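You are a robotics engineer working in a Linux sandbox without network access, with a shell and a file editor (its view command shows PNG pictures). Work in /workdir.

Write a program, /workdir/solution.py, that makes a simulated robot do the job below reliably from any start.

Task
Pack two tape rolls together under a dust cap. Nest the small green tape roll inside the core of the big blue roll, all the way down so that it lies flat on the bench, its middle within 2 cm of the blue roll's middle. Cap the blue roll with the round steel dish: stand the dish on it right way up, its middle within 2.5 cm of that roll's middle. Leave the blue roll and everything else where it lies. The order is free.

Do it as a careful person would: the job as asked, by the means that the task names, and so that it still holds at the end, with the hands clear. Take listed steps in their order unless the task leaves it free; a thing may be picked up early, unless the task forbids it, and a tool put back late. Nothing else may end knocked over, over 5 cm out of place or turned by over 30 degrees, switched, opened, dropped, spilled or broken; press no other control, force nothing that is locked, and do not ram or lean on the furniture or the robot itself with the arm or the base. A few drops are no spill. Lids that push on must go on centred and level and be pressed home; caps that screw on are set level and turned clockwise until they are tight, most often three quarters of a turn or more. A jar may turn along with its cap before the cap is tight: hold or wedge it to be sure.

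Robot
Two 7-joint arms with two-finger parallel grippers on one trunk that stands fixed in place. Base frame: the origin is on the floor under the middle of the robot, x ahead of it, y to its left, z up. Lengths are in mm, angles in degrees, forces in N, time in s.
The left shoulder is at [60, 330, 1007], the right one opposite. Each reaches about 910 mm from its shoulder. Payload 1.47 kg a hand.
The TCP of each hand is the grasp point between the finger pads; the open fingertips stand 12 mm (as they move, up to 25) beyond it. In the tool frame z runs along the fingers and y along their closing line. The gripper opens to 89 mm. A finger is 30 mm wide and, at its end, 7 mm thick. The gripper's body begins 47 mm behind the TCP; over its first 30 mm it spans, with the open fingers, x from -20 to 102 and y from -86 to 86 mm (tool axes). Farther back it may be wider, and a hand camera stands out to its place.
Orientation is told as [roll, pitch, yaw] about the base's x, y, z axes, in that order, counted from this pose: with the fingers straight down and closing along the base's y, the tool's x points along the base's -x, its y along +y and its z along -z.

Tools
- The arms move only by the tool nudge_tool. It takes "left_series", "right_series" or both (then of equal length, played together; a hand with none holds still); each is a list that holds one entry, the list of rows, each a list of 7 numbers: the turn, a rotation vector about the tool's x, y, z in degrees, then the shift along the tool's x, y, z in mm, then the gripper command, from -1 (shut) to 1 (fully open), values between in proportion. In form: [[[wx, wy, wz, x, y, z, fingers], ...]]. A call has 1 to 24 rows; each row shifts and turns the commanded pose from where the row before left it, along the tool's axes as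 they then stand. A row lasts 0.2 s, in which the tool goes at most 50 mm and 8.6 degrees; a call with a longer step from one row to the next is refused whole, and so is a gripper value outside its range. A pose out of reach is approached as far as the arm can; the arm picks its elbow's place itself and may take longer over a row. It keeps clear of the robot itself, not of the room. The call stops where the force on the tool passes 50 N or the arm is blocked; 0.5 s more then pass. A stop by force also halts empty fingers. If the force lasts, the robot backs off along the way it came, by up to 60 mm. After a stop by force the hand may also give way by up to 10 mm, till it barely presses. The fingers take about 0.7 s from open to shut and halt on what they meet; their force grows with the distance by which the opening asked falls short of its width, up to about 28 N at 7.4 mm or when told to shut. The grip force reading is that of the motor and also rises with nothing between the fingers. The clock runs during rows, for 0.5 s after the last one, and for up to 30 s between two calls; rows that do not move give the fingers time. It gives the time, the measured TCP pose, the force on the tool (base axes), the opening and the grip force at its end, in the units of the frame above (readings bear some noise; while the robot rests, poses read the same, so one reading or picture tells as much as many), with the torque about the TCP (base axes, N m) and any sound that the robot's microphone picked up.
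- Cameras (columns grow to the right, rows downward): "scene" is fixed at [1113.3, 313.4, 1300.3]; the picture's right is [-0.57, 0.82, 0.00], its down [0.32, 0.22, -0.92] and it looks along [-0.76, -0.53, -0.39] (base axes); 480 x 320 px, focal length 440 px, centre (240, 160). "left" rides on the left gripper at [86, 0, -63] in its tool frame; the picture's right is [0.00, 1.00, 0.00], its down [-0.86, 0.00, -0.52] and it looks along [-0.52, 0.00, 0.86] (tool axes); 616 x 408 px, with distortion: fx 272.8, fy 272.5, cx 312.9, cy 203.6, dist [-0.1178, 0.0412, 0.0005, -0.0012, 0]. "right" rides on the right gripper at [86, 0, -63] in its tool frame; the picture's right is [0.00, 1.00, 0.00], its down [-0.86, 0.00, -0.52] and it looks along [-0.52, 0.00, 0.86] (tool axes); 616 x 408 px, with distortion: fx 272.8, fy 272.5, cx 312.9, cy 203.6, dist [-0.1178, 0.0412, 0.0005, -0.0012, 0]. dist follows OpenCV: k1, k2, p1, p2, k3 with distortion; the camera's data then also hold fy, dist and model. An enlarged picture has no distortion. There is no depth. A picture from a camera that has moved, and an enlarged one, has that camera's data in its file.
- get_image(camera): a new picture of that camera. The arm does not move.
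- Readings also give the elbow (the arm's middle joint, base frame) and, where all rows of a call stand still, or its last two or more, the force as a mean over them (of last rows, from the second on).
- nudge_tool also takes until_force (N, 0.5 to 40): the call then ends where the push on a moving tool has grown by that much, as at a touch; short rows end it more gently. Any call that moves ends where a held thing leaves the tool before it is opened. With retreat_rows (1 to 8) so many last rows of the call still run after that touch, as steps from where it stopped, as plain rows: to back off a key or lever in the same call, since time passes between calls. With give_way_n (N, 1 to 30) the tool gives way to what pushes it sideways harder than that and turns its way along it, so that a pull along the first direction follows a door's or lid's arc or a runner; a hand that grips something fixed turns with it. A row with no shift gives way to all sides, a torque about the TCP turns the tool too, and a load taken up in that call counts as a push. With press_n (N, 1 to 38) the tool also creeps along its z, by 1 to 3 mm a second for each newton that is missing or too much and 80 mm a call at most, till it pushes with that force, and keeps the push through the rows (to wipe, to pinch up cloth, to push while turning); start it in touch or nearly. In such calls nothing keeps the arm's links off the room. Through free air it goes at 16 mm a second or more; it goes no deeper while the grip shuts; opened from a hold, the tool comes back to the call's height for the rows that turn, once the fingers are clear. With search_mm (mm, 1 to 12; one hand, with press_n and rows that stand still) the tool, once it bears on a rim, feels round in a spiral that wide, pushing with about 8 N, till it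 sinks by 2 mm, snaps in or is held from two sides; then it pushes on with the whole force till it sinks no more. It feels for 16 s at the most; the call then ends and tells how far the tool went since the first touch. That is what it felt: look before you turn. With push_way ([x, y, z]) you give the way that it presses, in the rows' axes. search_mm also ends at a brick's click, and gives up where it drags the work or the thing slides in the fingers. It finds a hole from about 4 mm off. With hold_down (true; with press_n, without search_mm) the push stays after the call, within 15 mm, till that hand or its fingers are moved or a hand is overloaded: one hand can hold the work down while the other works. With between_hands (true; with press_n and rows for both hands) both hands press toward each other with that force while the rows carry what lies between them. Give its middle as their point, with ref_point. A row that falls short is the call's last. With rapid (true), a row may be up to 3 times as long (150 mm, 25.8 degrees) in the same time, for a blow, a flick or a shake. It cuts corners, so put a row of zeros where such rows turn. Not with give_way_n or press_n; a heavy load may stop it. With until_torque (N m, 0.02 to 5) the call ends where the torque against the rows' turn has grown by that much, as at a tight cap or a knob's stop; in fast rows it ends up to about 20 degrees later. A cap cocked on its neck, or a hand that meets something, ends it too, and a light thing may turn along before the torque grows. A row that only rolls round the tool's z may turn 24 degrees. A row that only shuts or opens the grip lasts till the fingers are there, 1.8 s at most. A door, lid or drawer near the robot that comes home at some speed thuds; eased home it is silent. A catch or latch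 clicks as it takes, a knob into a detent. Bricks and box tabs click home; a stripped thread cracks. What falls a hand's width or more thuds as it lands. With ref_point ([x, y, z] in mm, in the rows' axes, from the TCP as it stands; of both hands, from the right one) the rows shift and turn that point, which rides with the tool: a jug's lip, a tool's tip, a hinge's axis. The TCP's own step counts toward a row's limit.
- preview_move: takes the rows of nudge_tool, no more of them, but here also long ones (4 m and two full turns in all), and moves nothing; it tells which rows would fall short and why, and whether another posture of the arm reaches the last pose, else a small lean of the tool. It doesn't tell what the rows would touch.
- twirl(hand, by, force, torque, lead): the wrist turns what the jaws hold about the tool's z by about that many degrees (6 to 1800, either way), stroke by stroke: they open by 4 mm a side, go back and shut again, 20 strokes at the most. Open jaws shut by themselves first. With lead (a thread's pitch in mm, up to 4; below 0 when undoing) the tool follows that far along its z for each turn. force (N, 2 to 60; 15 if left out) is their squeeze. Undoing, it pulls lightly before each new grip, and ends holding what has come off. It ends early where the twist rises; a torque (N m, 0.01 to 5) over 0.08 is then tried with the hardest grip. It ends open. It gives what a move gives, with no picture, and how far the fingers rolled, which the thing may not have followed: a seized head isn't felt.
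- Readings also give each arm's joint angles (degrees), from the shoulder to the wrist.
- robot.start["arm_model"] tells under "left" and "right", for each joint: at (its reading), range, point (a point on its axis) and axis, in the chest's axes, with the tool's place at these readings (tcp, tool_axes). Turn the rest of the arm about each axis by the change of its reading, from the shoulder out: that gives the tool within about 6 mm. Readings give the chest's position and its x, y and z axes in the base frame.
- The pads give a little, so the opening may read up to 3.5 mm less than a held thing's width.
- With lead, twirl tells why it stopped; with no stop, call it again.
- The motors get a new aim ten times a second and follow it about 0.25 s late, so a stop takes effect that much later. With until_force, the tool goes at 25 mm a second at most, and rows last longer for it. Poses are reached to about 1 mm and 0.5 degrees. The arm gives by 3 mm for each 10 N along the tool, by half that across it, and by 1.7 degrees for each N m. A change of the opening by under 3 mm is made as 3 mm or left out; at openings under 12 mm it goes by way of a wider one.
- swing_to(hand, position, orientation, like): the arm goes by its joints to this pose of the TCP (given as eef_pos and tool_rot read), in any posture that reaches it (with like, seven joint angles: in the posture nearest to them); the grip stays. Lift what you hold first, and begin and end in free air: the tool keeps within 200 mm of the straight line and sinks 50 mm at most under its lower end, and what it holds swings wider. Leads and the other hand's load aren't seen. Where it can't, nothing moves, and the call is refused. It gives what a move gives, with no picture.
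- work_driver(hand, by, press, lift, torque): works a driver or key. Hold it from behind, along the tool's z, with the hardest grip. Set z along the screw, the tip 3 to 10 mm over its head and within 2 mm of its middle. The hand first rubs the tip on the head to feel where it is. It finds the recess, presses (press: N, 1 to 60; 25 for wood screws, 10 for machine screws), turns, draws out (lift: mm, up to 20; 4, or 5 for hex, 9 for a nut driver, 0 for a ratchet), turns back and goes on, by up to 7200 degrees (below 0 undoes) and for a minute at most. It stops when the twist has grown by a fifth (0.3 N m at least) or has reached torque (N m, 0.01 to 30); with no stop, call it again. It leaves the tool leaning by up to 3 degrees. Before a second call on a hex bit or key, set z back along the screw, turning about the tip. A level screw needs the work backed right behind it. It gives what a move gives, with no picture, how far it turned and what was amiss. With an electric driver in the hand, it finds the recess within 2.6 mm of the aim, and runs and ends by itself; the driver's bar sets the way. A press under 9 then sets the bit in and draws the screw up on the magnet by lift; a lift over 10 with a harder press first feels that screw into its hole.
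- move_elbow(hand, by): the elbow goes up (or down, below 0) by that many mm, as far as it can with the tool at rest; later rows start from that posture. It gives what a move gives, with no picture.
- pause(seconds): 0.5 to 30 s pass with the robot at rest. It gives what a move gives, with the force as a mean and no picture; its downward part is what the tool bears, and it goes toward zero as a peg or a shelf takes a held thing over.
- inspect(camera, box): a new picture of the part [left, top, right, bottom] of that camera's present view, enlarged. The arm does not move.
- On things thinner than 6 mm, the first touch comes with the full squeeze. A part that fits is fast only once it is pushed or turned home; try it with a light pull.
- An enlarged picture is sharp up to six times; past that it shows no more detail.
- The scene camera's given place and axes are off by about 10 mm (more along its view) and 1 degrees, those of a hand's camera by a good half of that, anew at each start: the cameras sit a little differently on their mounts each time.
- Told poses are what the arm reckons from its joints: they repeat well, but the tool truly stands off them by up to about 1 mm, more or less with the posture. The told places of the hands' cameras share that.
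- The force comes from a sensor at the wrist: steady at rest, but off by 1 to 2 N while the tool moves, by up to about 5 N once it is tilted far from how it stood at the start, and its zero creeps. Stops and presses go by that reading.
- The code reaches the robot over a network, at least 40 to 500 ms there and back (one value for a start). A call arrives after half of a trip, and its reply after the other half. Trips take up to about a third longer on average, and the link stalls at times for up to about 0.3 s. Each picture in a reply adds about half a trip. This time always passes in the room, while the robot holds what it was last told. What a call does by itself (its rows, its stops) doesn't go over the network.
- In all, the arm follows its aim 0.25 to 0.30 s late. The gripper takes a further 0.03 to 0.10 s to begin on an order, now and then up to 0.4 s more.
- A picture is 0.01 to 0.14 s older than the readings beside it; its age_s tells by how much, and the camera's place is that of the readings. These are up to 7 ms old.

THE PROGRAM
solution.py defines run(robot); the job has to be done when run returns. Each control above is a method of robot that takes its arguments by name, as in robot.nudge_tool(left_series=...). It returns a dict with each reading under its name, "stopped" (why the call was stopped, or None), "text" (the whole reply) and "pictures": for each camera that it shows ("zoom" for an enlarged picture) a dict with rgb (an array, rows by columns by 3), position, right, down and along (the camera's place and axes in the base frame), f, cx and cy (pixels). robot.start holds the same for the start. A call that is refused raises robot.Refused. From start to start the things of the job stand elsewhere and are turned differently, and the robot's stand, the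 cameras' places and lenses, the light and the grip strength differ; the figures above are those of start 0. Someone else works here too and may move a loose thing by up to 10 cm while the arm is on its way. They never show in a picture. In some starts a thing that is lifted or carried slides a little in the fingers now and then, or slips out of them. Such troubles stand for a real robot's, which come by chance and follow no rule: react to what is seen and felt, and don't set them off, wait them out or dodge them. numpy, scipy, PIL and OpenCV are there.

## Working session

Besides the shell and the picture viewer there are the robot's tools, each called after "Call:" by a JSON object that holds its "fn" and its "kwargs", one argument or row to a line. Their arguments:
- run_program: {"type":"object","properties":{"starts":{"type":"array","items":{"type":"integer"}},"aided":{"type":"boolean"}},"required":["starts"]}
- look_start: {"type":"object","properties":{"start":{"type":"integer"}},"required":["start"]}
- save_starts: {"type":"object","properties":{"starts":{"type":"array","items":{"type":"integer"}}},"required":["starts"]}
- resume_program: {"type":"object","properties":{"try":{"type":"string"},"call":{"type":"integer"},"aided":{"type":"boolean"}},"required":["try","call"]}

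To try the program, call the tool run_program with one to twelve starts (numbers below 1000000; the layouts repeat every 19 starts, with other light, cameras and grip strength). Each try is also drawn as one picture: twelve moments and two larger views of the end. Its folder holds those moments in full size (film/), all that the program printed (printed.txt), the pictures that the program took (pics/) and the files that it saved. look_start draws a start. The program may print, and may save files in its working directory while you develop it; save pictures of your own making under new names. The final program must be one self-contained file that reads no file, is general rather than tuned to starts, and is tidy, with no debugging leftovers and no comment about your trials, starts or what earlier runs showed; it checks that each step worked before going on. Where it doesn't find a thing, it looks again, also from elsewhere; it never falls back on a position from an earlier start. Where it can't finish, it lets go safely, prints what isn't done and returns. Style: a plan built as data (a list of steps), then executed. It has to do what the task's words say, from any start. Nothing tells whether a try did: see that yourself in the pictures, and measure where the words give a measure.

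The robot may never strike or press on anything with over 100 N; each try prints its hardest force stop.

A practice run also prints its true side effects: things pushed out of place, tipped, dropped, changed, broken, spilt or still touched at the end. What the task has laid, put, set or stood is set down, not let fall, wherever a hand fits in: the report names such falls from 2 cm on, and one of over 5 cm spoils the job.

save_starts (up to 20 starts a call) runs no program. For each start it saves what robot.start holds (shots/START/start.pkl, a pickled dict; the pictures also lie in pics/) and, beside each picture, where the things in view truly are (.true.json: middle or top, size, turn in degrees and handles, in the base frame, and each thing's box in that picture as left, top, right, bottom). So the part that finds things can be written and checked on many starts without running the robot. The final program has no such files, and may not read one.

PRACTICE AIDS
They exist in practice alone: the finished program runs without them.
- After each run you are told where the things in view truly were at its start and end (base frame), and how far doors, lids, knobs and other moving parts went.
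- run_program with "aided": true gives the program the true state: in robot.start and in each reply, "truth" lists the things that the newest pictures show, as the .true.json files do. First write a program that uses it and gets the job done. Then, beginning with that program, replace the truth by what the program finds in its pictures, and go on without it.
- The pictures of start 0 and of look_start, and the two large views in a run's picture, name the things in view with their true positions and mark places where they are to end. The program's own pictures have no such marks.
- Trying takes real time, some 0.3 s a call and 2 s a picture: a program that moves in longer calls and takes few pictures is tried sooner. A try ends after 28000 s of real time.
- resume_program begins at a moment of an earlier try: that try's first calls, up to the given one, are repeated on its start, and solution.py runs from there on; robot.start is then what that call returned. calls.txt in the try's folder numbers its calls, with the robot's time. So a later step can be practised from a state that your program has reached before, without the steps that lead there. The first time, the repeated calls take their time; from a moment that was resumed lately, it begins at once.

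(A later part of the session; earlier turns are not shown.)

```bash
cd /workdir; cat src/a_head.py src/b_vision.py
```

```text
"""Nest the green tape roll in the blue one and cap the blue roll with the steel dish.

The program looks at the bench, writes a plan (a list of steps) for what is still
to do and executes it. Each step checks its own result; when one fails, the hand
lets go safely and a new plan is made from a fresh look.
Lengths are in mm, angles in degrees, forces in N.
"""
import itertools
import math
from collections.abc import Callable
from contextlib import suppress
from dataclasses import dataclass, field, replace

import cv2
import numpy as np
from scipy.ndimage import map_coordinates, maximum_filter
from scipy.optimize import least_squares
from scipy.spatial.transform import Rotation

UP = np.array([0.0, 0.0, 1.0])
TOOL_DOWN = np.diag([-1.0, 1.0, -1.0])
HANDS = ("left", "right")
SIDES = {"left": 1.0, "right": -1.0}


@dataclass(frozen=True)
class Kind:
    """The shape and colour of a round thing.

    Core is the radius where its colour ends inside. A mirroring side shows no colour of its own.
    """
    name: str
    colour: str
    radius: float
    foot_radius: float
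    height: float
    core: float = 0.0
    mirrors: bool = False


GREEN = Kind("green roll", "green", radius=31.0, foot_radius=31.0, height=19.0, core=20.4)
BLUE = Kind("blue roll", "blue", radius=56.0, foot_radius=56.0, height=25.0, core=41.1)
DISH = Kind("dish", "steel", radius=75.0, foot_radius=42.0, height=41.5, mirrors=True)

FULL_OPENING = 88.8
FINGER_HALF_WIDTH = 15.0
FINGER_THICKNESS = 7.0


# ---------------------------------------------------------------- geometry

def norm(vector):
    return float(np.linalg.norm(vector))


def unit(vector):
    return np.asarray(vector, float) / norm(vector)


def turn(axis, degrees):
    return Rotation.from_euler(axis, degrees, degrees=True).as_matrix()


def upright_to(axis):
    """The smallest rotation that takes the vertical to the given axis."""
    return Rotation.align_vectors([axis], [UP])[0].as_matrix()


def circle(count):
    angles = np.linspace(0.0, 2.0 * math.pi, count, endpoint=False)
    return np.column_stack([np.cos(angles), np.sin(angles)])


DIRECTIONS = circle(72)


def tip_reach(opening):
    """How far the fingertips stand beyond the TCP; they swing forward on their links as they close."""
    link, open_offset = 55.0, 35.5
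    offset = open_offset - (FULL_OPENING - opening) / 2.0
    return 12.0 + math.sqrt(link ** 2 - offset ** 2) - math.sqrt(link ** 2 - open_offset ** 2)


@dataclass
class Pose:
    position: np.ndarray
    axes: np.ndarray

    def to_base(self, points):
        return np.asarray(points) @ self.axes.T + self.position

    def from_base(self, points):
        return (np.asarray(points) - self.position) @ self.axes

    def shifted(self, shift):
        return Pose(self.position + shift, self.axes)


@dataclass
class Thing:
    """A round thing somewhere: the middle of its top face, its axis, and how it was seen (how well, from how far)."""
    kind: Kind
    top: np.ndarray
    axis: np.ndarray = field(default_factory=UP.copy)
    support: float = 0.0
    distance: float = 0.0

    @property
    def foot(self):
        return self.top - self.kind.height * self.axis

    @property
    def middle(self):
        return self.top - self.kind.height / 2.0 * self.axis

    @property
    def tilt(self):
        return math.degrees(math.acos(min(1.0, self.axis[2])))

    @property
    def lowest(self):
        return self.foot[2] - self.kind.foot_radius * norm(self.axis[:2])

    @property
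    def highest(self):
        return self.top[2] + self.kind.radius * norm(self.axis[:2])

    def ring(self, radius, depth=0.0):
        first = unit(np.cross(self.axis, (0.0, 1.0, 0.0) if abs(self.axis[1]) < 0.9 else (1.0, 0.0, 0.0)))
        return self.top - depth * self.axis + radius * DIRECTIONS @ np.array([first, np.cross(self.axis, first)])

    def offset_from(self, other):
        return norm((self.middle - other.middle)[:2])

    def shift_from(self, other):
        """About how far its rim lies from where it did in the other sighting."""
        return math.hypot(norm(self.top - other.top), self.kind.radius * norm(self.axis - other.axis))


def levelled(thing):
    return replace(thing, top=thing.middle + thing.kind.height / 2.0 * UP, axis=UP)


# ---------------------------------------------------------------- vision

BENCH_HUE = np.array([0.29, -0.35])


class View:
    """One picture, its camera, and the colour edges in it.

    Image points are kept as ideal pixels: undistorted and counted from the picture's centre.
    """

    def __init__(self, picture, camera_shift=0.0):
        self.position = np.asarray(picture["position"], float) + camera_shift
        self.axes = np.array([picture["right"], picture["down"], picture["along"]], float).T
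        self.focal = float(picture["f"])
        self.matrix = np.array([[self.focal, 0.0, picture["cx"] - 0.5],
                                [0.0, picture.get("fy", self.focal), picture["cy"] - 0.5],
                                [0.0, 0.0, 1.0]])
        self.distortion = np.asarray(picture.get("dist", np.zeros(5)), float)
        rgb = self._balanced(cv2.GaussianBlur(picture["rgb"].astype(np.float32), (0, 0), 0.8))
        red, green, blue = rgb.transpose(2, 0, 1)
        total = red + green + blue + 30.0
        self.brightness = total / 3.0 - 10.0
        self.warmth = (red - blue) / total
        self.warm = (self.warmth > 0.05) & (red > green)
        self.scores = {
            "green": (green - np.maximum(red, blue)) / total - 0.03,
            "blue": (blue - np.maximum(red, green)) / total - 0.04,
            "steel": 0.085 - np.abs(self.warmth - 0.025),
        }
        logs = np.log(rgb + 4.0)
        self.wood = np.abs(logs[..., [0, 2]] - logs[..., [1]] - BENCH_HUE).max(axis=2) < 0.17
        self._edges = {}

    @staticmethod
    def _balanced(rgb):
        """Takes out the colour cast, going by the wood of the bench."""
        logs = np.log(rgb[::4, ::4].reshape(-1, 3) + 4.0)
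        hue = logs[:, [0, 2]] - logs[:, [1]]
        wood = (np.abs(hue - BENCH_HUE).max(axis=1) < 0.2) & (logs[:, 1] > math.log(45.0))
        if wood.sum() < 300:
            return rgb
        red, blue = np.exp(BENCH_HUE - np.median(hue[wood], axis=0))
        return rgb * np.array([red, 1.0, blue], np.float32)

    def project(self, points):
        local = (points - self.position) @ self.axes
        return self.focal * local[..., :2] / np.maximum(local[..., 2:], 1.0)

    def to_pixels(self, ideal):
        x, y = ideal[..., 0] / self.focal, ideal[..., 1] / self.focal
        k1, k2, p1, p2, k3 = self.distortion
        r2 = x * x + y * y
        radial = 1.0 + r2 * (k1 + r2 * (k2 + r2 * k3))
        bent = np.stack([x * radial + 2.0 * p1 * x * y + p2 * (r2 + 2.0 * x * x),
                         y * radial + 2.0 * p2 * x * y + p1 * (r2 + 2.0 * y * y)], axis=-1)
        return bent * np.diag(self.matrix)[:2] + self.matrix[:2, 2]

    def to_ideal(self, pixels):
        if not len(pixels):
            return np.zeros((0, 2))
        points = np.asarray(pixels, float).reshape(-1, 1, 2)
        return self.focal * cv2.undistortPoints(points, self.matrix, self.distortion)[:, 0]

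    def rays(self, ideal):
        return np.column_stack([ideal / self.focal, np.ones(len(ideal))]) @ self.axes.T

    def on_plane(self, ideal, height):
        rays = self.rays(ideal)
        return self.position + rays * ((height - self.position[2]) / np.minimum(rays[:, 2:], -1e-3))

    @staticmethod
    def sample(image, pixels, outside=0.0):
        return map_coordinates(image.astype(np.float32), [pixels[..., 1], pixels[..., 0]], order=1, cval=outside)

    def edges(self, colour):
        """Points and outward normals where that colour borders on wood or cardboard."""
        if colour not in self._edges:
            score = self.scores[colour]
            down, across = np.gradient(cv2.GaussianBlur(score, (0, 0), 0.8))
            steepness = np.hypot(across, down)
            rise_down, rise_across = np.gradient(steepness)
            crest = rise_across * across + rise_down * down
            crossings = []
            for step, first, second in (((1, 0), crest[:, :-1], crest[:, 1:]), ((0, 1), crest[:-1], crest[1:])):
                rows, columns = np.nonzero((first * second < 0.0) & (steepness[:len(first), :first.shape[1]] > 0.008))
                share = first[rows, columns] / (first[rows, columns] - second[rows, columns])
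                crossings.append(np.column_stack([columns, rows]) + share[:, None] * step)
            pixels = np.vstack(crossings)
            normals = -np.column_stack([self.sample(across, pixels), self.sample(down, pixels)])
            normals /= np.linalg.norm(normals, axis=1, keepdims=True) + 1e-9
            inside, outside = (self.sample(score, pixels + reach * normals) for reach in (-2.5, 2.5))
            keep = ((inside > 0.02) & (outside < 0.0) & (inside - outside > 0.04)
                    & (self.sample(self.warm, pixels + 2.5 * normals) > 0.5))
            points = self.to_ideal(pixels[keep])
            self._edges[colour] = points, self.to_ideal(pixels[keep] + normals[keep]) - points
        return self._edges[colour]


def outside_of(outline, points):
    """Signed distance of points from a convex outline, and the index of the direction it is taken in."""
    gaps = points @ DIRECTIONS.T - (outline @ DIRECTIONS.T).max(axis=0)
    return gaps.max(axis=1), gaps.argmax(axis=1)


def edge_gaps(view, thing, points):
    """Signed distance of points from the thing's coloured region, with the side of it that they are nearest to.

    Sides 0 to 71 go round the outline, sides 72 to 143 round the core.
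    """
    kind = thing.kind
    outline = np.vstack([thing.ring(kind.radius, depth) for depth in ((0.0,) if kind.mirrors else (0.0, kind.height))])
    gap, side = outside_of(view.project(outline), points)
    if not kind.core:
        return gap, side
    facing = (view.position - thing.top) @ thing.axis > 0.0
    core_gap, core_side = outside_of(view.project(thing.ring(kind.core, 0.0 if facing else kind.height)), points)
    at_core = -core_gap > gap
    return np.where(at_core, -core_gap, gap), np.where(at_core, core_side + len(DIRECTIONS), side)


def matching_edges(view, thing, gate, agreement=0.75):
    """The edge points within the gate (pixels) of the thing's contours that face the right way."""
    points, normals = view.edges(thing.kind.colour)
    gaps, sides = edge_gaps(view, thing, points)
    expected = np.vstack([DIRECTIONS, -DIRECTIONS])[sides]
    near = (np.abs(gaps) < gate) & ((expected * normals).sum(axis=1) > agreement * np.linalg.norm(normals, axis=1))
    return points[near], sides[near]


SLIDE, LEVEL, FREE = 2, 4, 6


def fit_thing(view, seed, freedom=LEVEL):
    """Moves the seed until its contours lie on the picture's edges.

    SLIDE keeps its height and tilt, LEVEL only its tilt, FREE neither.
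    The result's support is the share of its contours that the picture bears out.
    """
    kind, frame = seed.kind, upright_to(seed.axis)
    per_mm = view.focal / norm(seed.top - view.position)

    def unpack(values):
        """The thing, and by how many pixels blur has spread its colour (only a roll's two contours tell)."""
        values = np.pad(values, (0, FREE - freedom))
        axis = frame @ unit([*values[4:] / kind.radius, 1.0])
        return Thing(kind, seed.top + values[:3], axis), 1.5 * math.tanh(values[3]) * bool(kind.core)

    def misfit(values, points):
        thing, spread = unpack(values)
        return np.append(edge_gaps(view, thing, points)[0] - spread, values[3:4])

    values = np.zeros(freedom)
    for gate in (9.0 * per_mm, 4.0 * per_mm, 2.0 * per_mm):
        points = matching_edges(view, unpack(values)[0], max(gate, 2.0))[0]
        if len(points) < 12:
            return unpack(values)[0]
        values = least_squares(misfit, values, args=(points[::len(points) // 250 + 1],), loss="cauchy",
                               f_scale=max(gate / 3.0, 0.7), max_nfev=20, xtol=1e-3, ftol=1e-4).x
    thing, spread = unpack(values)
    if kind.core and thing.axis[2] < 0.0:
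        thing = Thing(kind, thing.foot, -thing.axis)
    sides = matching_edges(view, thing, max(0.8 * per_mm, 0.8) + abs(spread), agreement=0.98)[1]
    thing.distance = norm(thing.top - view.position)
    thing.support = len(np.unique(sides // 2)) / (len(DIRECTIONS) / (1.0 if kind.core else 2.0))
    return thing


def tilted_seeds(thing, tilts):
    """The thing tipped about its middle by each of the tilts, in six directions."""
    frame = upright_to(thing.axis)
    axes = [frame @ turn("z", heading) @ turn("x", tilt) @ UP for tilt in tilts for heading in range(0, 360, 60)]
    return [Thing(thing.kind, thing.middle + thing.kind.height / 2.0 * axis, axis) for axis in axes]


def level_seeds(view, kind, top_height, count=3, cell=3.0):
    """Likely places of a level thing whose top is at that height: its edges vote for its middle."""
    points, normals = view.edges(kind.colour)
    along = normals @ [[0.0, 1.0], [-1.0, 0.0]]
    spots = view.on_plane(points, top_height)[:, :2]
    outward = (view.on_plane(points + along, top_height)[:, :2] - spots) @ [[0.0, 1.0], [-1.0, 0.0]]
    outward *= np.sign(((view.on_plane(points + normals, top_height)[:, :2] - spots) * outward).sum(axis=1))[:, None]
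    length = np.linalg.norm(outward, axis=1)
    outward /= length[:, None] + 1e-9
    votes = np.vstack([spots - kind.radius * outward] + [spots + kind.core * outward] * bool(kind.core))
    weights = np.resize(np.minimum(length, 4.0), len(votes))
    limits = (np.arange(150.0, 1000.0, cell), np.arange(-1000.0, 1000.0, cell))
    tally = cv2.GaussianBlur(np.histogram2d(*votes.T, bins=limits, weights=weights)[0], (0, 0), 0.05 * kind.radius / cell + 0.7)
    peaks = np.argwhere((tally == maximum_filter(tally, 9)) & (tally > 0.3 * tally.max()))
    peaks = sorted(peaks, key=lambda peak: -tally[tuple(peak)])[:count]
    return [Thing(kind, np.array([limits[0][i] + cell / 2.0, limits[1][j] + cell / 2.0, top_height])) for i, j in peaks]


def fingertip_contour(opening):
    """Point pairs along the fingertips' contours as the hand's camera sees them (tool frame), dark side first."""
    half, tip = FINGER_HALF_WIDTH, tip_reach(opening)
    pad, back = opening / 2.0, opening / 2.0 + FINGER_THICKNESS
    strokes = (((half, back, tip - 15.0), (half, back, tip - 1.0), (0.0, 1.0, 0.0), 10),
               ((half, back - 0.7, tip), (half, pad + 2.5, tip), (0.0, 0.0, 1.0), 8),
               ((half - 3.0, pad, tip), (3.0 - half, pad, tip), (0.0, -1.0, 0.0), 12),
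               ((-half, pad, tip - 3.0), (-half, pad, tip - 22.0), (0.0, -1.0, 0.0), 8))
    points = np.vstack([np.linspace(first, last, count) for first, last, _, count in strokes])
    outward = np.vstack([np.tile(way, (count, 1)) for _, _, way, count in strokes])
    pairs = np.stack([points - 0.7 * outward, points + 0.7 * outward])
    return np.concatenate([pairs, pairs * (1.0, -1.0, 1.0)], axis=1)


def camera_mount_error(shots):
    """How far a hand's camera sits off its told place (tool frame), from where its fingertips show.

    Each shot is a view, the tool's pose and the opening.
    """
    best = np.zeros(3)
    for span, step in ((13.5, 1.5), (1.5, 0.25)):
        offsets = best + np.array(list(itertools.product(np.arange(-span, span + step / 2.0, step), repeat=3)))
        contrast = np.zeros(len(offsets))
        for view, tool, opening in shots:
            contour = fingertip_contour(opening)[:, None] - offsets[None, :, None]
            darkness = 1.0 / (1.0 + (view.brightness / 70.0) ** 2)
            inner, outer = view.sample(darkness, view.to_pixels(view.project(tool.to_base(contour))))
            contrast += np.sqrt(np.maximum(inner - outer, 0.0) + 0.02).sum(axis=1)
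        best = offsets[contrast.argmax()]
    return best
```

```bash
cd /workdir; cat src/c_rig.py src/d_world.py
```

```text
# ---------------------------------------------------------------- arms

class StepFailed(Exception):
    """A step did not have the result that it should."""


class Arm:
    """An arm's kinematics, to tell ahead of a move what it reaches and in which posture."""

    def __init__(self, start, hand):
        model = start["arm_model"][hand]
        chest = Pose(np.array(start["chest position"]), np.array(start["chest axes"]).T)
        self.side = SIDES[hand]
        self.reference = np.array(model["at"])
        self.limits = np.array(model["range"])
        self.pivots = chest.to_base(model["point"])
        self.axes = np.array([unit(chest.axes @ axis) for axis in model["axis"]])
        self.tool = Pose(chest.to_base(model["tcp"]), chest.axes @ np.array(model["tool_axes"]).T)
        self.shoulder = self.pivots[0]

    def _forward(self, joints):
        turns = Rotation.from_rotvec(self.axes * np.radians(joints - self.reference)[:, None]).as_matrix()
        link, pivots, axes = Pose(np.zeros(3), np.eye(3)), [], []
        for pivot, axis, joint_turn in zip(self.pivots, self.axes, turns):
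            pivots.append(link.to_base(pivot))
            axes.append(link.axes @ axis)
            link = Pose(link.to_base(pivot - joint_turn @ pivot), link.axes @ joint_turn)
        return Pose(link.to_base(self.tool.position), link.axes @ self.tool.axes), np.array(pivots), np.array(axes)

    def bearing(self, point):
        return math.degrees(math.atan2(point[1] - self.shoulder[1], point[0] - self.shoulder[0]))

    def posture(self, pose):
        """Elbow-up joint angles for the pose and a cost for how awkward they are; None if out of easy reach."""
        inward = -self.side * self.bearing(pose.position)
        wrist_turn = self.side * math.degrees(math.atan2(-pose.axes[0, 1], pose.axes[1, 1]))
        joints = np.array([inward, 20.0, 0.0, 90.0, 0.0, 70.0, (inward + wrist_turn) % 360.0 - 180.0])
        used, lever = [0, 1, 3, 4, 5, 6], 200.0
        for _ in range(25):
            reached, pivots, axes = self._forward(joints)
            error = np.append(pose.position - reached.position,
                              lever * Rotation.from_matrix(pose.axes @ reached.axes.T).as_rotvec())
            if norm(error) < 0.5:
                break
            jacobian = np.hstack([np.cross(axes, reached.position - pivots), lever * axes]).T[:, used]
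            change = np.linalg.solve(jacobian.T @ jacobian + 25.0 * np.eye(6), jacobian.T @ error)
            joints[used] += np.clip(np.degrees(change), -20.0, 20.0)
        else:
            return None
        stretch = norm(pivots[5] - self.shoulder)
        margin = np.minimum(joints - self.limits[:, 0], self.limits[:, 1] - joints).min()
        if not 210.0 < stretch < 636.0 or margin < 10.0:
            return None
        return joints, max(stretch - 610.0, 0.0) / 8.0 + max(300.0 - stretch, 0.0) / 15.0

    def within_reach(self, pose):
        """The pose, drawn back toward the shoulder as far as needed."""
        back = unit((self.shoulder - pose.position) * (1.0, 1.0, 0.0))
        for distance in [*range(0, 400, 20), -40, -80]:
            if self.posture(pose.shifted(distance * back)):
                return pose.shifted(distance * back)
        raise StepFailed("no posture reaches the place")


def rows_between(start, goal, fingers, shares):
    """Rows for nudge_tool that lead straight from start to goal; shares tell how far along each one ends."""
    whole_turn = Rotation.from_matrix(start.axes.T @ goal.axes).as_rotvec()
    rows = []
    for before, after in zip([0.0, *shares], shares):
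        axes = start.axes @ Rotation.from_rotvec(whole_turn * before).as_matrix()
        shift = axes.T @ (goal.position - start.position) * (after - before)
        rows.append([*np.degrees(whole_turn * (after - before)).tolist(), *shift.tolist(), fingers])
    return rows


def pose_gap(first, second):
    """Distance and angle between two poses."""
    return (norm(first.position - second.position),
            math.degrees(Rotation.from_matrix(first.axes.T @ second.axes).magnitude()))


class Rig:
    """The robot's controls, in terms of poses."""

    MAX_ROWS = 24

    def __init__(self, robot):
        self.robot = robot
        self.state = robot.start
        self.arms = {hand: Arm(robot.start, hand) for hand in HANDS}
        self.asked_opening = {hand: self.opening(hand) for hand in HANDS}
        self.mount_error = {hand: np.zeros(3) for hand in HANDS}
        self.calibration_shots = {hand: [] for hand in HANDS}

    def tool(self, hand):
        axes = Rotation.from_euler("xyz", self.state[f"{hand}_tool_rot"], degrees=True).as_matrix() @ TOOL_DOWN
        return Pose(np.array(self.state[f"{hand}_eef_pos"], float), axes)

    def opening(self, hand):
        return self.state[f"{hand}_opening"]

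    def _call(self, control, **arguments):
        try:
            return getattr(self.robot, control)(**arguments)
        except self.robot.Refused as refusal:
            raise StepFailed(f"{control} was refused: {refusal}") from refusal

    def _finger_command(self, hand):
        return float(np.clip(2.0 * self.asked_opening[hand] / FULL_OPENING - 1.0, -1.0, 1.0))

    def _play(self, hand, rows, **options):
        for first in range(0, len(rows), self.MAX_ROWS):
            self.state = self._call("nudge_tool", **{f"{hand}_series": [rows[first:first + self.MAX_ROWS]]}, **options)
            if self.state["stopped"]:
                break
        return self.state["stopped"]

    def move(self, hand, goal, speed=220.0, opening=None):
        """A straight move with a soft start and end."""
        if opening is not None:
            self.asked_opening[hand] = opening
        for _ in range(2):
            distance, angle = pose_gap(self.tool(hand), goal)
            count = max(math.ceil(1.5 * max(distance / (0.2 * speed), angle / 8.0)), 2)
            time = np.linspace(0.0, 1.0, count + 1)[1:]
            stopped = self._play(hand, rows_between(self.tool(hand), goal, self._finger_command(hand),
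                                                    time * time * (3.0 - 2.0 * time)))
            if stopped:
                raise StepFailed(f"the move was stopped: {stopped}")
            distance, angle = pose_gap(self.tool(hand), goal)
            if distance < 2.5 and angle < 1.5:
                return
        if distance > 8.0 or angle > 4.0:
            raise StepFailed(f"the {hand} hand fell short by {distance:.0f} mm and {angle:.0f} degrees")

    def feel(self, hand, shift, force=3.5):
        """Shifts the hand slowly until it meets something; tells whether it did."""
        count = math.ceil(norm(shift) / 4.0)
        tool = self.tool(hand)
        rows = rows_between(tool, tool.shifted(shift), self._finger_command(hand), np.linspace(0.0, 1.0, count + 1)[1:])
        return bool(self._play(hand, rows, until_force=force))

    def set_fingers(self, hand, opening):
        self.asked_opening[hand] = opening
        self._play(hand, [[0.0] * 6 + [self._finger_command(hand)]] * 2)

    def swing(self, hand, goal):
        """A long move through free air that ends in the elbow-up posture."""
        goal = self.arms[hand].within_reach(goal)
        joints = self.arms[hand].posture(goal)[0]
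        if np.abs(joints - self.state[f"{hand}_joint angles"]).max() < 3.0:
            return
        orientation = Rotation.from_matrix(goal.axes @ TOOL_DOWN).as_euler("xyz", degrees=True)
        try:
            self.state = self._call("swing_to", hand=hand, position=goal.position.tolist(),
                                    orientation=orientation.tolist(), like=joints.tolist())
        except StepFailed:
            self.move(hand, goal)
        if self.state["stopped"] or pose_gap(self.tool(hand), goal)[0] > 15.0:
            raise StepFailed(f"the {hand} hand did not get through: {self.state['stopped']}")

    def can_follow(self, hand, poses):
        """Asks the robot whether the hand gets through these poses, in straight moves."""
        rows = [row for start, goal in zip([self.tool(hand), *poses], poses)
                for row in rows_between(start, goal, self._finger_command(hand), [1.0 / 3.0, 2.0 / 3.0, 1.0])]
        return "would fall short" not in self._call("preview_move", **{f"{hand}_series": [rows]})["text"]

    def pause(self):
        self.state = self._call("pause", seconds=0.5)

    def view_of(self, hand, picture, calibrate=False):
        """The view of a hand's picture; the first few with free fingertips also calibrate its camera."""
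        tool, shots = self.tool(hand), self.calibration_shots[hand]
        if calibrate and len(shots) < 3:
            shots.append((View(picture), tool, self.opening(hand)))
            self.mount_error[hand] = camera_mount_error(shots)
        return View(picture, tool.axes @ self.mount_error[hand])

    def look(self, camera, calibrate=False):
        picture = self._call("get_image", camera=camera)["pictures"][camera]
        return self.view_of(camera, picture, calibrate) if camera in HANDS else View(picture)


# ---------------------------------------------------------------- what is known of the bench

NEAR = 330.0
PLACED = 14.0


@dataclass
class World:
    """The bench's height and the latest sighting of each thing."""
    bench: float = None
    bench_touched: bool = False
    green_inside: bool = False
    things: dict = field(default_factory=dict)
    overviews: list = field(default_factory=list)
    barred_grips: list = field(default_factory=list)

    @property
    def blue_top(self):
        return self.bench + BLUE.height

    def note(self, thing):
        """Keeps the sighting, unless one from nearer by agrees with it."""
        known = self.things.get(thing.kind)
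        if known is None or thing.distance < known.distance or thing.shift_from(known) > 0.035 * thing.distance:
            self.things[thing.kind] = thing

    def take_overview(self, views, kinds):
        """Looks for the things in these views and returns those that it did not find."""
        self.overviews += views
        if self.bench is None:
            self.gauge_bench(views)
        if self.bench is None:
            return kinds
        missing = []
        for kind in kinds:
            found = [thing for view in views if (thing := self.find(view, kind))]
            if not found and kind is BLUE and self.blue_is_covered():
                found = [thing for view in views if (thing := self.find_blue_under(view))]
            if found:
                self.note(max(found, key=lambda thing: thing.support - thing.distance / 600.0))
            elif not (kind is GREEN and self.green_inside):
                missing.append(kind)
            if found and kind is GREEN and BLUE not in missing and min(thing.distance for thing in found) < NEAR:
                self.green_inside = self.nested()
        return missing

    def note_others(self, view, but):
        for kind in (BLUE, GREEN, DISH):
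            thing = kind is not but and self.find(view, kind, tilts=())
            if thing and thing.support > 0.7:
                self.note(thing)

    def gauge_bench(self, views):
        """A roll's size in a picture tells its distance, and so the height of the bench under it."""
        estimates = []
        for view, kind in itertools.product(views, (BLUE, GREEN)):
            heights = view.position[2] - np.geomspace(200.0, 600.0, 8) if self.bench is None else [self.bench + kind.height]
            for seed in [seed for height in heights for seed in level_seeds(view, kind, height, 1)]:
                thing = fit_thing(view, seed)
                if thing.support > 0.8 and (self.bench is None or abs(thing.foot[2] - self.bench) < 15.0):
                    estimates.append((norm(thing.top - view.position) ** 2 / kind.radius, thing.foot[2]))
                    break
        if estimates and not self.bench_touched:
            self.set_bench(min(estimates)[1])

    def find(self, view, kind, tilts=(18.0, 40.0)):
        """The thing as it lies in this view, or None. It counts as level unless a near view plainly says otherwise."""
        known = [self.things[kind]] if kind in self.things else []
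        floors = (self.bench,) if kind is BLUE else (self.bench, self.blue_top)
        seeds = [levelled(thing) for thing in known]
        seeds += [seed for floor in floors for seed in level_seeds(view, kind, floor + kind.height, 2)]
        best = self._best_fit(view, seeds, LEVEL)
        if tilts and kind is not BLUE and (best is None or best.support < 0.7):
            near = [seed for seed in known + seeds if norm(seed.top - view.position) < NEAR]
            near += [tilted for seed in near[-4:] for tilted in tilted_seeds(seed, tilts)]
            best = self._best_fit(view, near, FREE, self._can_rest, least=best.support + 0.1 if best else 0.45) or best
        return best and self._seated(view, best)

    def find_held(self, view, kind):
        """The thing as it hangs in the fingers, near where it should; or None."""
        expected = self.things[kind]
        seeds = [expected, replace(expected, top=expected.top - 6.0 * UP), *tilted_seeds(expected, (12.0, 25.0))]
        best = self._best_fit(view, seeds, FREE, lambda thing: thing.shift_from(expected) < 0.8 * kind.radius,
                              least=0.3, enough=0.55)
        return levelled(best) if best and best.tilt < 4.0 else best

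    def _best_fit(self, view, seeds, freedom, plausible=bool, least=0.45, enough=0.75):
        best = None
        for seed in seeds:
            thing = fit_thing(view, seed, freedom)
            if thing.support > least and -20.0 < thing.foot[2] - self.bench < 80.0 and plausible(thing):
                best, least = thing, thing.support
                if least > enough:
                    break
        return best

    def _can_rest(self, thing):
        """Whether the thing can lie tilted like that. A rim fits its picture in two ways, and this tells them apart."""
        if thing.tilt > 45.0:
            return False
        if not self._overlaps_blue(thing, thing.kind.radius):
            return thing.support > 0.65
        away = (thing.middle - self.things[BLUE].middle)[:2]
        return thing.kind is GREEN or thing.tilt < 5.0 or unit(away) @ unit(thing.axis[:2]) > 0.6

    def _overlaps_blue(self, thing, reach=0.0):
        return thing.kind is not BLUE and BLUE in self.things and thing.offset_from(self.things[BLUE]) < BLUE.radius + reach

    def _seated(self, view, thing):
        """Sets a thing on the surface that it lies on; the farther off it is, the more along the line of sight."""
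        level = thing.tilt < 5.0
        if level:
            thing = levelled(thing)
        on_blue = self._overlaps_blue(thing) and thing.lowest > self.bench + BLUE.height / 2.0
        gap = (self.blue_top if on_blue else self.bench) - thing.lowest
        if abs(gap) > (4.0 if level else 12.0) + 0.035 * thing.distance:
            return thing
        sight = unit(thing.top - view.position)
        along = gap * sight[2] / (sight[2] ** 2 + (60.0 / thing.distance) ** 2)
        return replace(thing, top=thing.top + np.append(along * sight[:2], gap))

    def find_blue_under(self, view):
        """The blue roll by its outer contour alone, which is all that shows from under the dish; or None."""
        known = replace(self.things[BLUE], kind=replace(BLUE, core=0.0))
        seeds = [known] + [replace(seed, top=seed.top + BLUE.height * UP)
                           for seed in level_seeds(view, known.kind, known.foot[2])]
        best = self._best_fit(view, seeds, SLIDE, least=0.2, enough=0.3)
        return best and replace(best, kind=BLUE)

    def set_bench(self, height):
        for thing in self.things.values():
            thing.top = thing.top + (height - self.bench) * UP
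        self.bench = height

    def goal_of(self, kind, spot=None):
        """Where the thing's foot is to be when the fingers let go of it: on that spot, or else at the blue roll."""
        if spot is not None:
            return np.append(spot[:2], self.bench)
        return self.things[BLUE].top - (GREEN.height - GREEN_GRIP_DEPTH if kind is GREEN else 0.0) * UP

    def lies_flat(self, thing, floor):
        return thing.tilt < 7.0 and abs(thing.foot[2] - floor) < 7.0

    def nested(self):
        green, blue = self.things.get(GREEN), self.things.get(BLUE)
        return bool(green and blue) and self.lies_flat(green, self.bench) and green.offset_from(blue) < PLACED

    def leans_in_core(self):
        green, blue = self.things[GREEN], self.things[BLUE]
        return green.offset_from(blue) < GREEN.radius and not self.lies_flat(green, self.blue_top) and not self.nested()

    def blue_is_covered(self):
        dish, blue = self.things.get(DISH), self.things.get(BLUE)
        return bool(dish and blue) and dish.offset_from(blue) < DISH.radius + BLUE.core

    def capped(self):
        dish, blue = self.things.get(DISH), self.things.get(BLUE)
        return bool(dish and blue) and self.lies_flat(dish, self.blue_top) and dish.offset_from(blue) < PLACED

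    def cluttered(self, spots, views, own=None):
        """The share of these spots on the bench that no view shows as bare wood (or as the roll that is meant)."""
        points = np.column_stack([spots[:, :2], np.full(len(spots), self.bench)])
        bare = np.zeros(len(points), bool)
        for view in views:
            ideal = view.project(points)
            free = view.wood | (view.scores[own.colour] > -0.02) if own and own.core else view.wood
            bare |= (view.sample(free, view.to_pixels(ideal)) > 0.5) & (np.abs(ideal).max(axis=1) < 1.5 * view.focal)
        return 1.0 - bare.mean()

    def free_spots(self, thing):
        """Spots of bare wood with room for the thing, those that make the shortest way to the blue roll first."""
        radius, blue = thing.kind.radius + 25.0, self.things[BLUE]
        disc = np.vstack([share * radius * circle(24) for share in (0.3, 0.65, 1.0)])
        others = [other for other in self.things.values() if other.kind is not thing.kind]
        spots = [np.append(blue.top[:2] + reach * way, self.bench) for reach in (170.0, 230.0, 300.0) for way in circle(24)]
        spots = [spot for spot in spots if all(norm((spot - other.top)[:2]) > radius + other.kind.radius for other in others)
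                 and self.cluttered(spot[:2] + disc, self.overviews) < 0.02]
        return sorted(spots, key=lambda spot: norm(spot - thing.foot) + 1.5 * norm(spot - blue.foot))

    def clearance(self, points, ignore):
        """How far the points keep from the bench and from the things, but for the one to ignore."""
        least = points[:, 2].min() - self.bench
        for kind, thing in self.things.items():
            if kind is not ignore:
                local = Pose(thing.foot, upright_to(thing.axis)).from_base(points)
                least = min(least, np.maximum(np.hypot(local[:, 0], local[:, 1]) - kind.radius,
                                              local[:, 2] - kind.height).min())
        return least


# ---------------------------------------------------------------- grips

# The fingers do not fit into the blue core beside the green roll, so they take
# that roll by its upper edge only and lower it until they stand on the blue roll.
GREEN_GRIP_DEPTH = 11.5
# The dish is pinched by its wall, the fingers leaning as the wall does; so it hangs level.
DISH_WALL_LEAN = 20.0
DISH_GRIP_RADIUS = 61.5
DISH_GRIP_HEIGHT = 13.0

APPROACH_OPENING = {GREEN: 80.0, DISH: 28.0}
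RELEASE_OPENING = {GREEN: 72.0, DISH: 24.0}
HELD_OPENING = {GREEN: (56.0, 66.0), DISH: (1.5, 14.0)}
CARRY_HEIGHT = {GREEN: 37.0, DISH: 44.0}
BACK_OFF = {GREEN: 27.0, DISH: 44.0}
ALIGNED = {GREEN: 2.0, DISH: 5.0}
SET_DOWN_FORCE = 4.5


def frame_of(thing):
    return Pose(thing.foot, upright_to(thing.axis))


def tool_on(frame, grip):
    return Pose(frame.to_base(grip.position), frame.axes @ grip.axes)


def grip_of(tool, thing):
    frame = frame_of(thing)
    return Pose(frame.from_base(tool.position), frame.axes.T @ tool.axes)


def thing_in(tool, grip, kind):
    """The thing that the tool holds with that grip."""
    axes = tool.axes @ grip.axes.T
    return Thing(kind, tool.position - axes @ (grip.position - kind.height * UP), axes[:, 2])


def backed_off(tool, kind):
    """The pose drawn back along the fingers until they are just clear of the thing that they grip."""
    return tool.shifted(-BACK_OFF[kind] * tool.axes[:, 2])


def spun(grip, heading):
    """The same grip, taken from another side of the round thing."""
    return tool_on(Pose(np.zeros(3), turn("z", heading)), grip)


def grips_for(kind):
    """The ways to hold a thing, each as (cost, the tool's pose in the thing's frame), best first."""
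    if kind is GREEN:
        grips = []
        for pitch in (0.0, -5.0, 5.0, -10.0, 10.0, -15.0, 15.0):
            axes = turn("y", pitch) @ TOOL_DOWN
            tips = GREEN.height - GREEN_GRIP_DEPTH + FINGER_HALF_WIDTH * math.sin(math.radians(abs(pitch)))
            grips.append((abs(pitch) / 2.0, Pose(tips * UP - tip_reach(2.0 * GREEN.radius) * axes[:, 2], axes)))
        return grips
    grips = []
    for side in (1.0, -1.0):
        axes = turn("x", -side * DISH_WALL_LEAN) @ TOOL_DOWN
        tips = np.array([0.0, side * DISH_GRIP_RADIUS, DISH_GRIP_HEIGHT])
        grips.append((0.0, Pose(tips - tip_reach(6.0) * axes[:, 2], axes)))
    return grips


def fingertips(opening):
    """Points on the ends of both fingers (tool frame)."""
    return np.array([(x, side * (opening / 2.0 + y), tip_reach(opening)) for side in (1.0, -1.0)
                     for y in (0.0, FINGER_THICKNESS) for x in (-FINGER_HALF_WIDTH, 0.0, FINGER_HALF_WIDTH)])


def lowest(tool, opening):
    return float(tool.to_base(fingertips(opening))[:, 2].min())


def knuckles(opening):
    return np.array([(x, side * (opening / 2.0 + y), tip_reach(opening) - back) for side in (1.0, -1.0)
                     for y, back in ((12.0, 17.0), (28.0, 42.0)) for x in (-FINGER_HALF_WIDTH, FINGER_HALF_WIDTH)])


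def hand_body(opening):
    """Points on the parts of the hand behind its fingertips that could meet something first (tool frame)."""
    housing = [(x, side * y, -47.0) for side in (1.0, -1.0)
               for x, y in ((-20.0, opening / 2.0 + 42.0), (20.0, opening / 2.0 + 42.0), (60.0, 25.0), (102.0, 25.0))]
    return np.vstack([knuckles(opening), housing])


@dataclass
class Grasp:
    """A way to bring a thing somewhere: the tool's pose in its frame, and the turn to give it on the way."""
    cost: float
    grip: Pose
    spin: float


def choose_grasp(arm, world, kind, spot=None, views=()):
    """The cheapest grasp with which that arm takes the thing and brings it to its goal; or None."""
    thing, goal, opening = world.things[kind], world.goal_of(kind, spot), APPROACH_OPENING[kind]

    def rated(tool, rise):
        """The cost of that pose and the wrist's angle in it; None if the hand has no room there or above."""
        if world.clearance(tool.to_base(hand_body(opening)), kind) < 6.0:
            return None
        raised = arm.posture(tool.shifted(rise * UP))
        posture = raised and arm.posture(tool)
        if not posture:
            return None
        wrist = posture[0][6]
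        reaching_over = 30.0 * max(-tool.axes[0, 2], 0.0) + 3.0 * max(tool.axes[0, 0], 0.0)
        return max(raised[1], posture[1]) + abs(wrist + 120.0) / 90.0 + reaching_over, wrist

    def clutter(tool):
        spots = tool.to_base(np.vstack([fingertips(opening + 2.0), fingertips(opening + 14.0), knuckles(opening)]))
        spots = spots[np.hypot(*(spots - thing.middle)[:, :2].T) > kind.radius]
        return 8.0 * world.cluttered(spots, views, kind) if views and len(spots) else 0.0

    best = None
    for grip_cost, grip in grips_for(kind):
        if best and best.cost <= grip_cost:
            break
        picks, places = [], []
        for heading in range(0, 360, 15):
            tool = tool_on(frame_of(thing), spun(grip, heading))
            fresh = all(max(pose_gap(tool, other)) > 25.0 for other in world.barred_grips)
            if fresh and world.clearance(tool.to_base(fingertips(opening)), kind) > 1.5:
                if rating := rated(tool, CARRY_HEIGHT[kind]):
                    picks.append((heading, rating[0] + clutter(tool), rating[1]))
            if rating := rated(spun(grip, heading).shifted(goal), world.bench + CARRY_HEIGHT[kind] - goal[2]):
                places.append((heading, *rating))
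        for (first, pick_cost, pick_wrist), (last, place_cost, place_wrist) in itertools.product(picks, places):
            spin = (last - first + 180.0) % 360.0 - 180.0
            cost = grip_cost + pick_cost + place_cost + abs(spin) / 60.0
            if max(abs(spin), abs(pick_wrist - place_wrist)) < 100.0 and (best is None or cost < best.cost):
                best = Grasp(cost, spun(grip, first), spin)
    return best


def pushing_poses(arm, world):
    """Where the shut fingers begin and end the push that takes the leaning green roll into the core."""
    green, blue = world.things[GREEN], world.things[BLUE]
    outward = unit((green.middle - blue.middle - GREEN.radius * green.axis) * (1.0, 1.0, 0.0))
    over_blue = blue.top + (tip_reach(0.0) + 2.5) * UP
    reaches = (green.offset_from(blue) + GREEN.radius + 10.0, GREEN.radius - 1.0)
    options = []
    for side in (1.0, -1.0):
        axes = np.column_stack([np.cross(side * outward, -UP), side * outward, -UP])
        poses = [Pose(over_blue + (reach + FINGER_THICKNESS) * outward, axes) for reach in reaches]
        postures = [arm.posture(pose) for pose in poses]
        if all(postures):
            options.append((abs(postures[0][0][6] + 120.0), poses))
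    if not options:
        raise StepFailed("no posture reaches the leaning green roll")
    return min(options, key=lambda option: option[0])[1]
```

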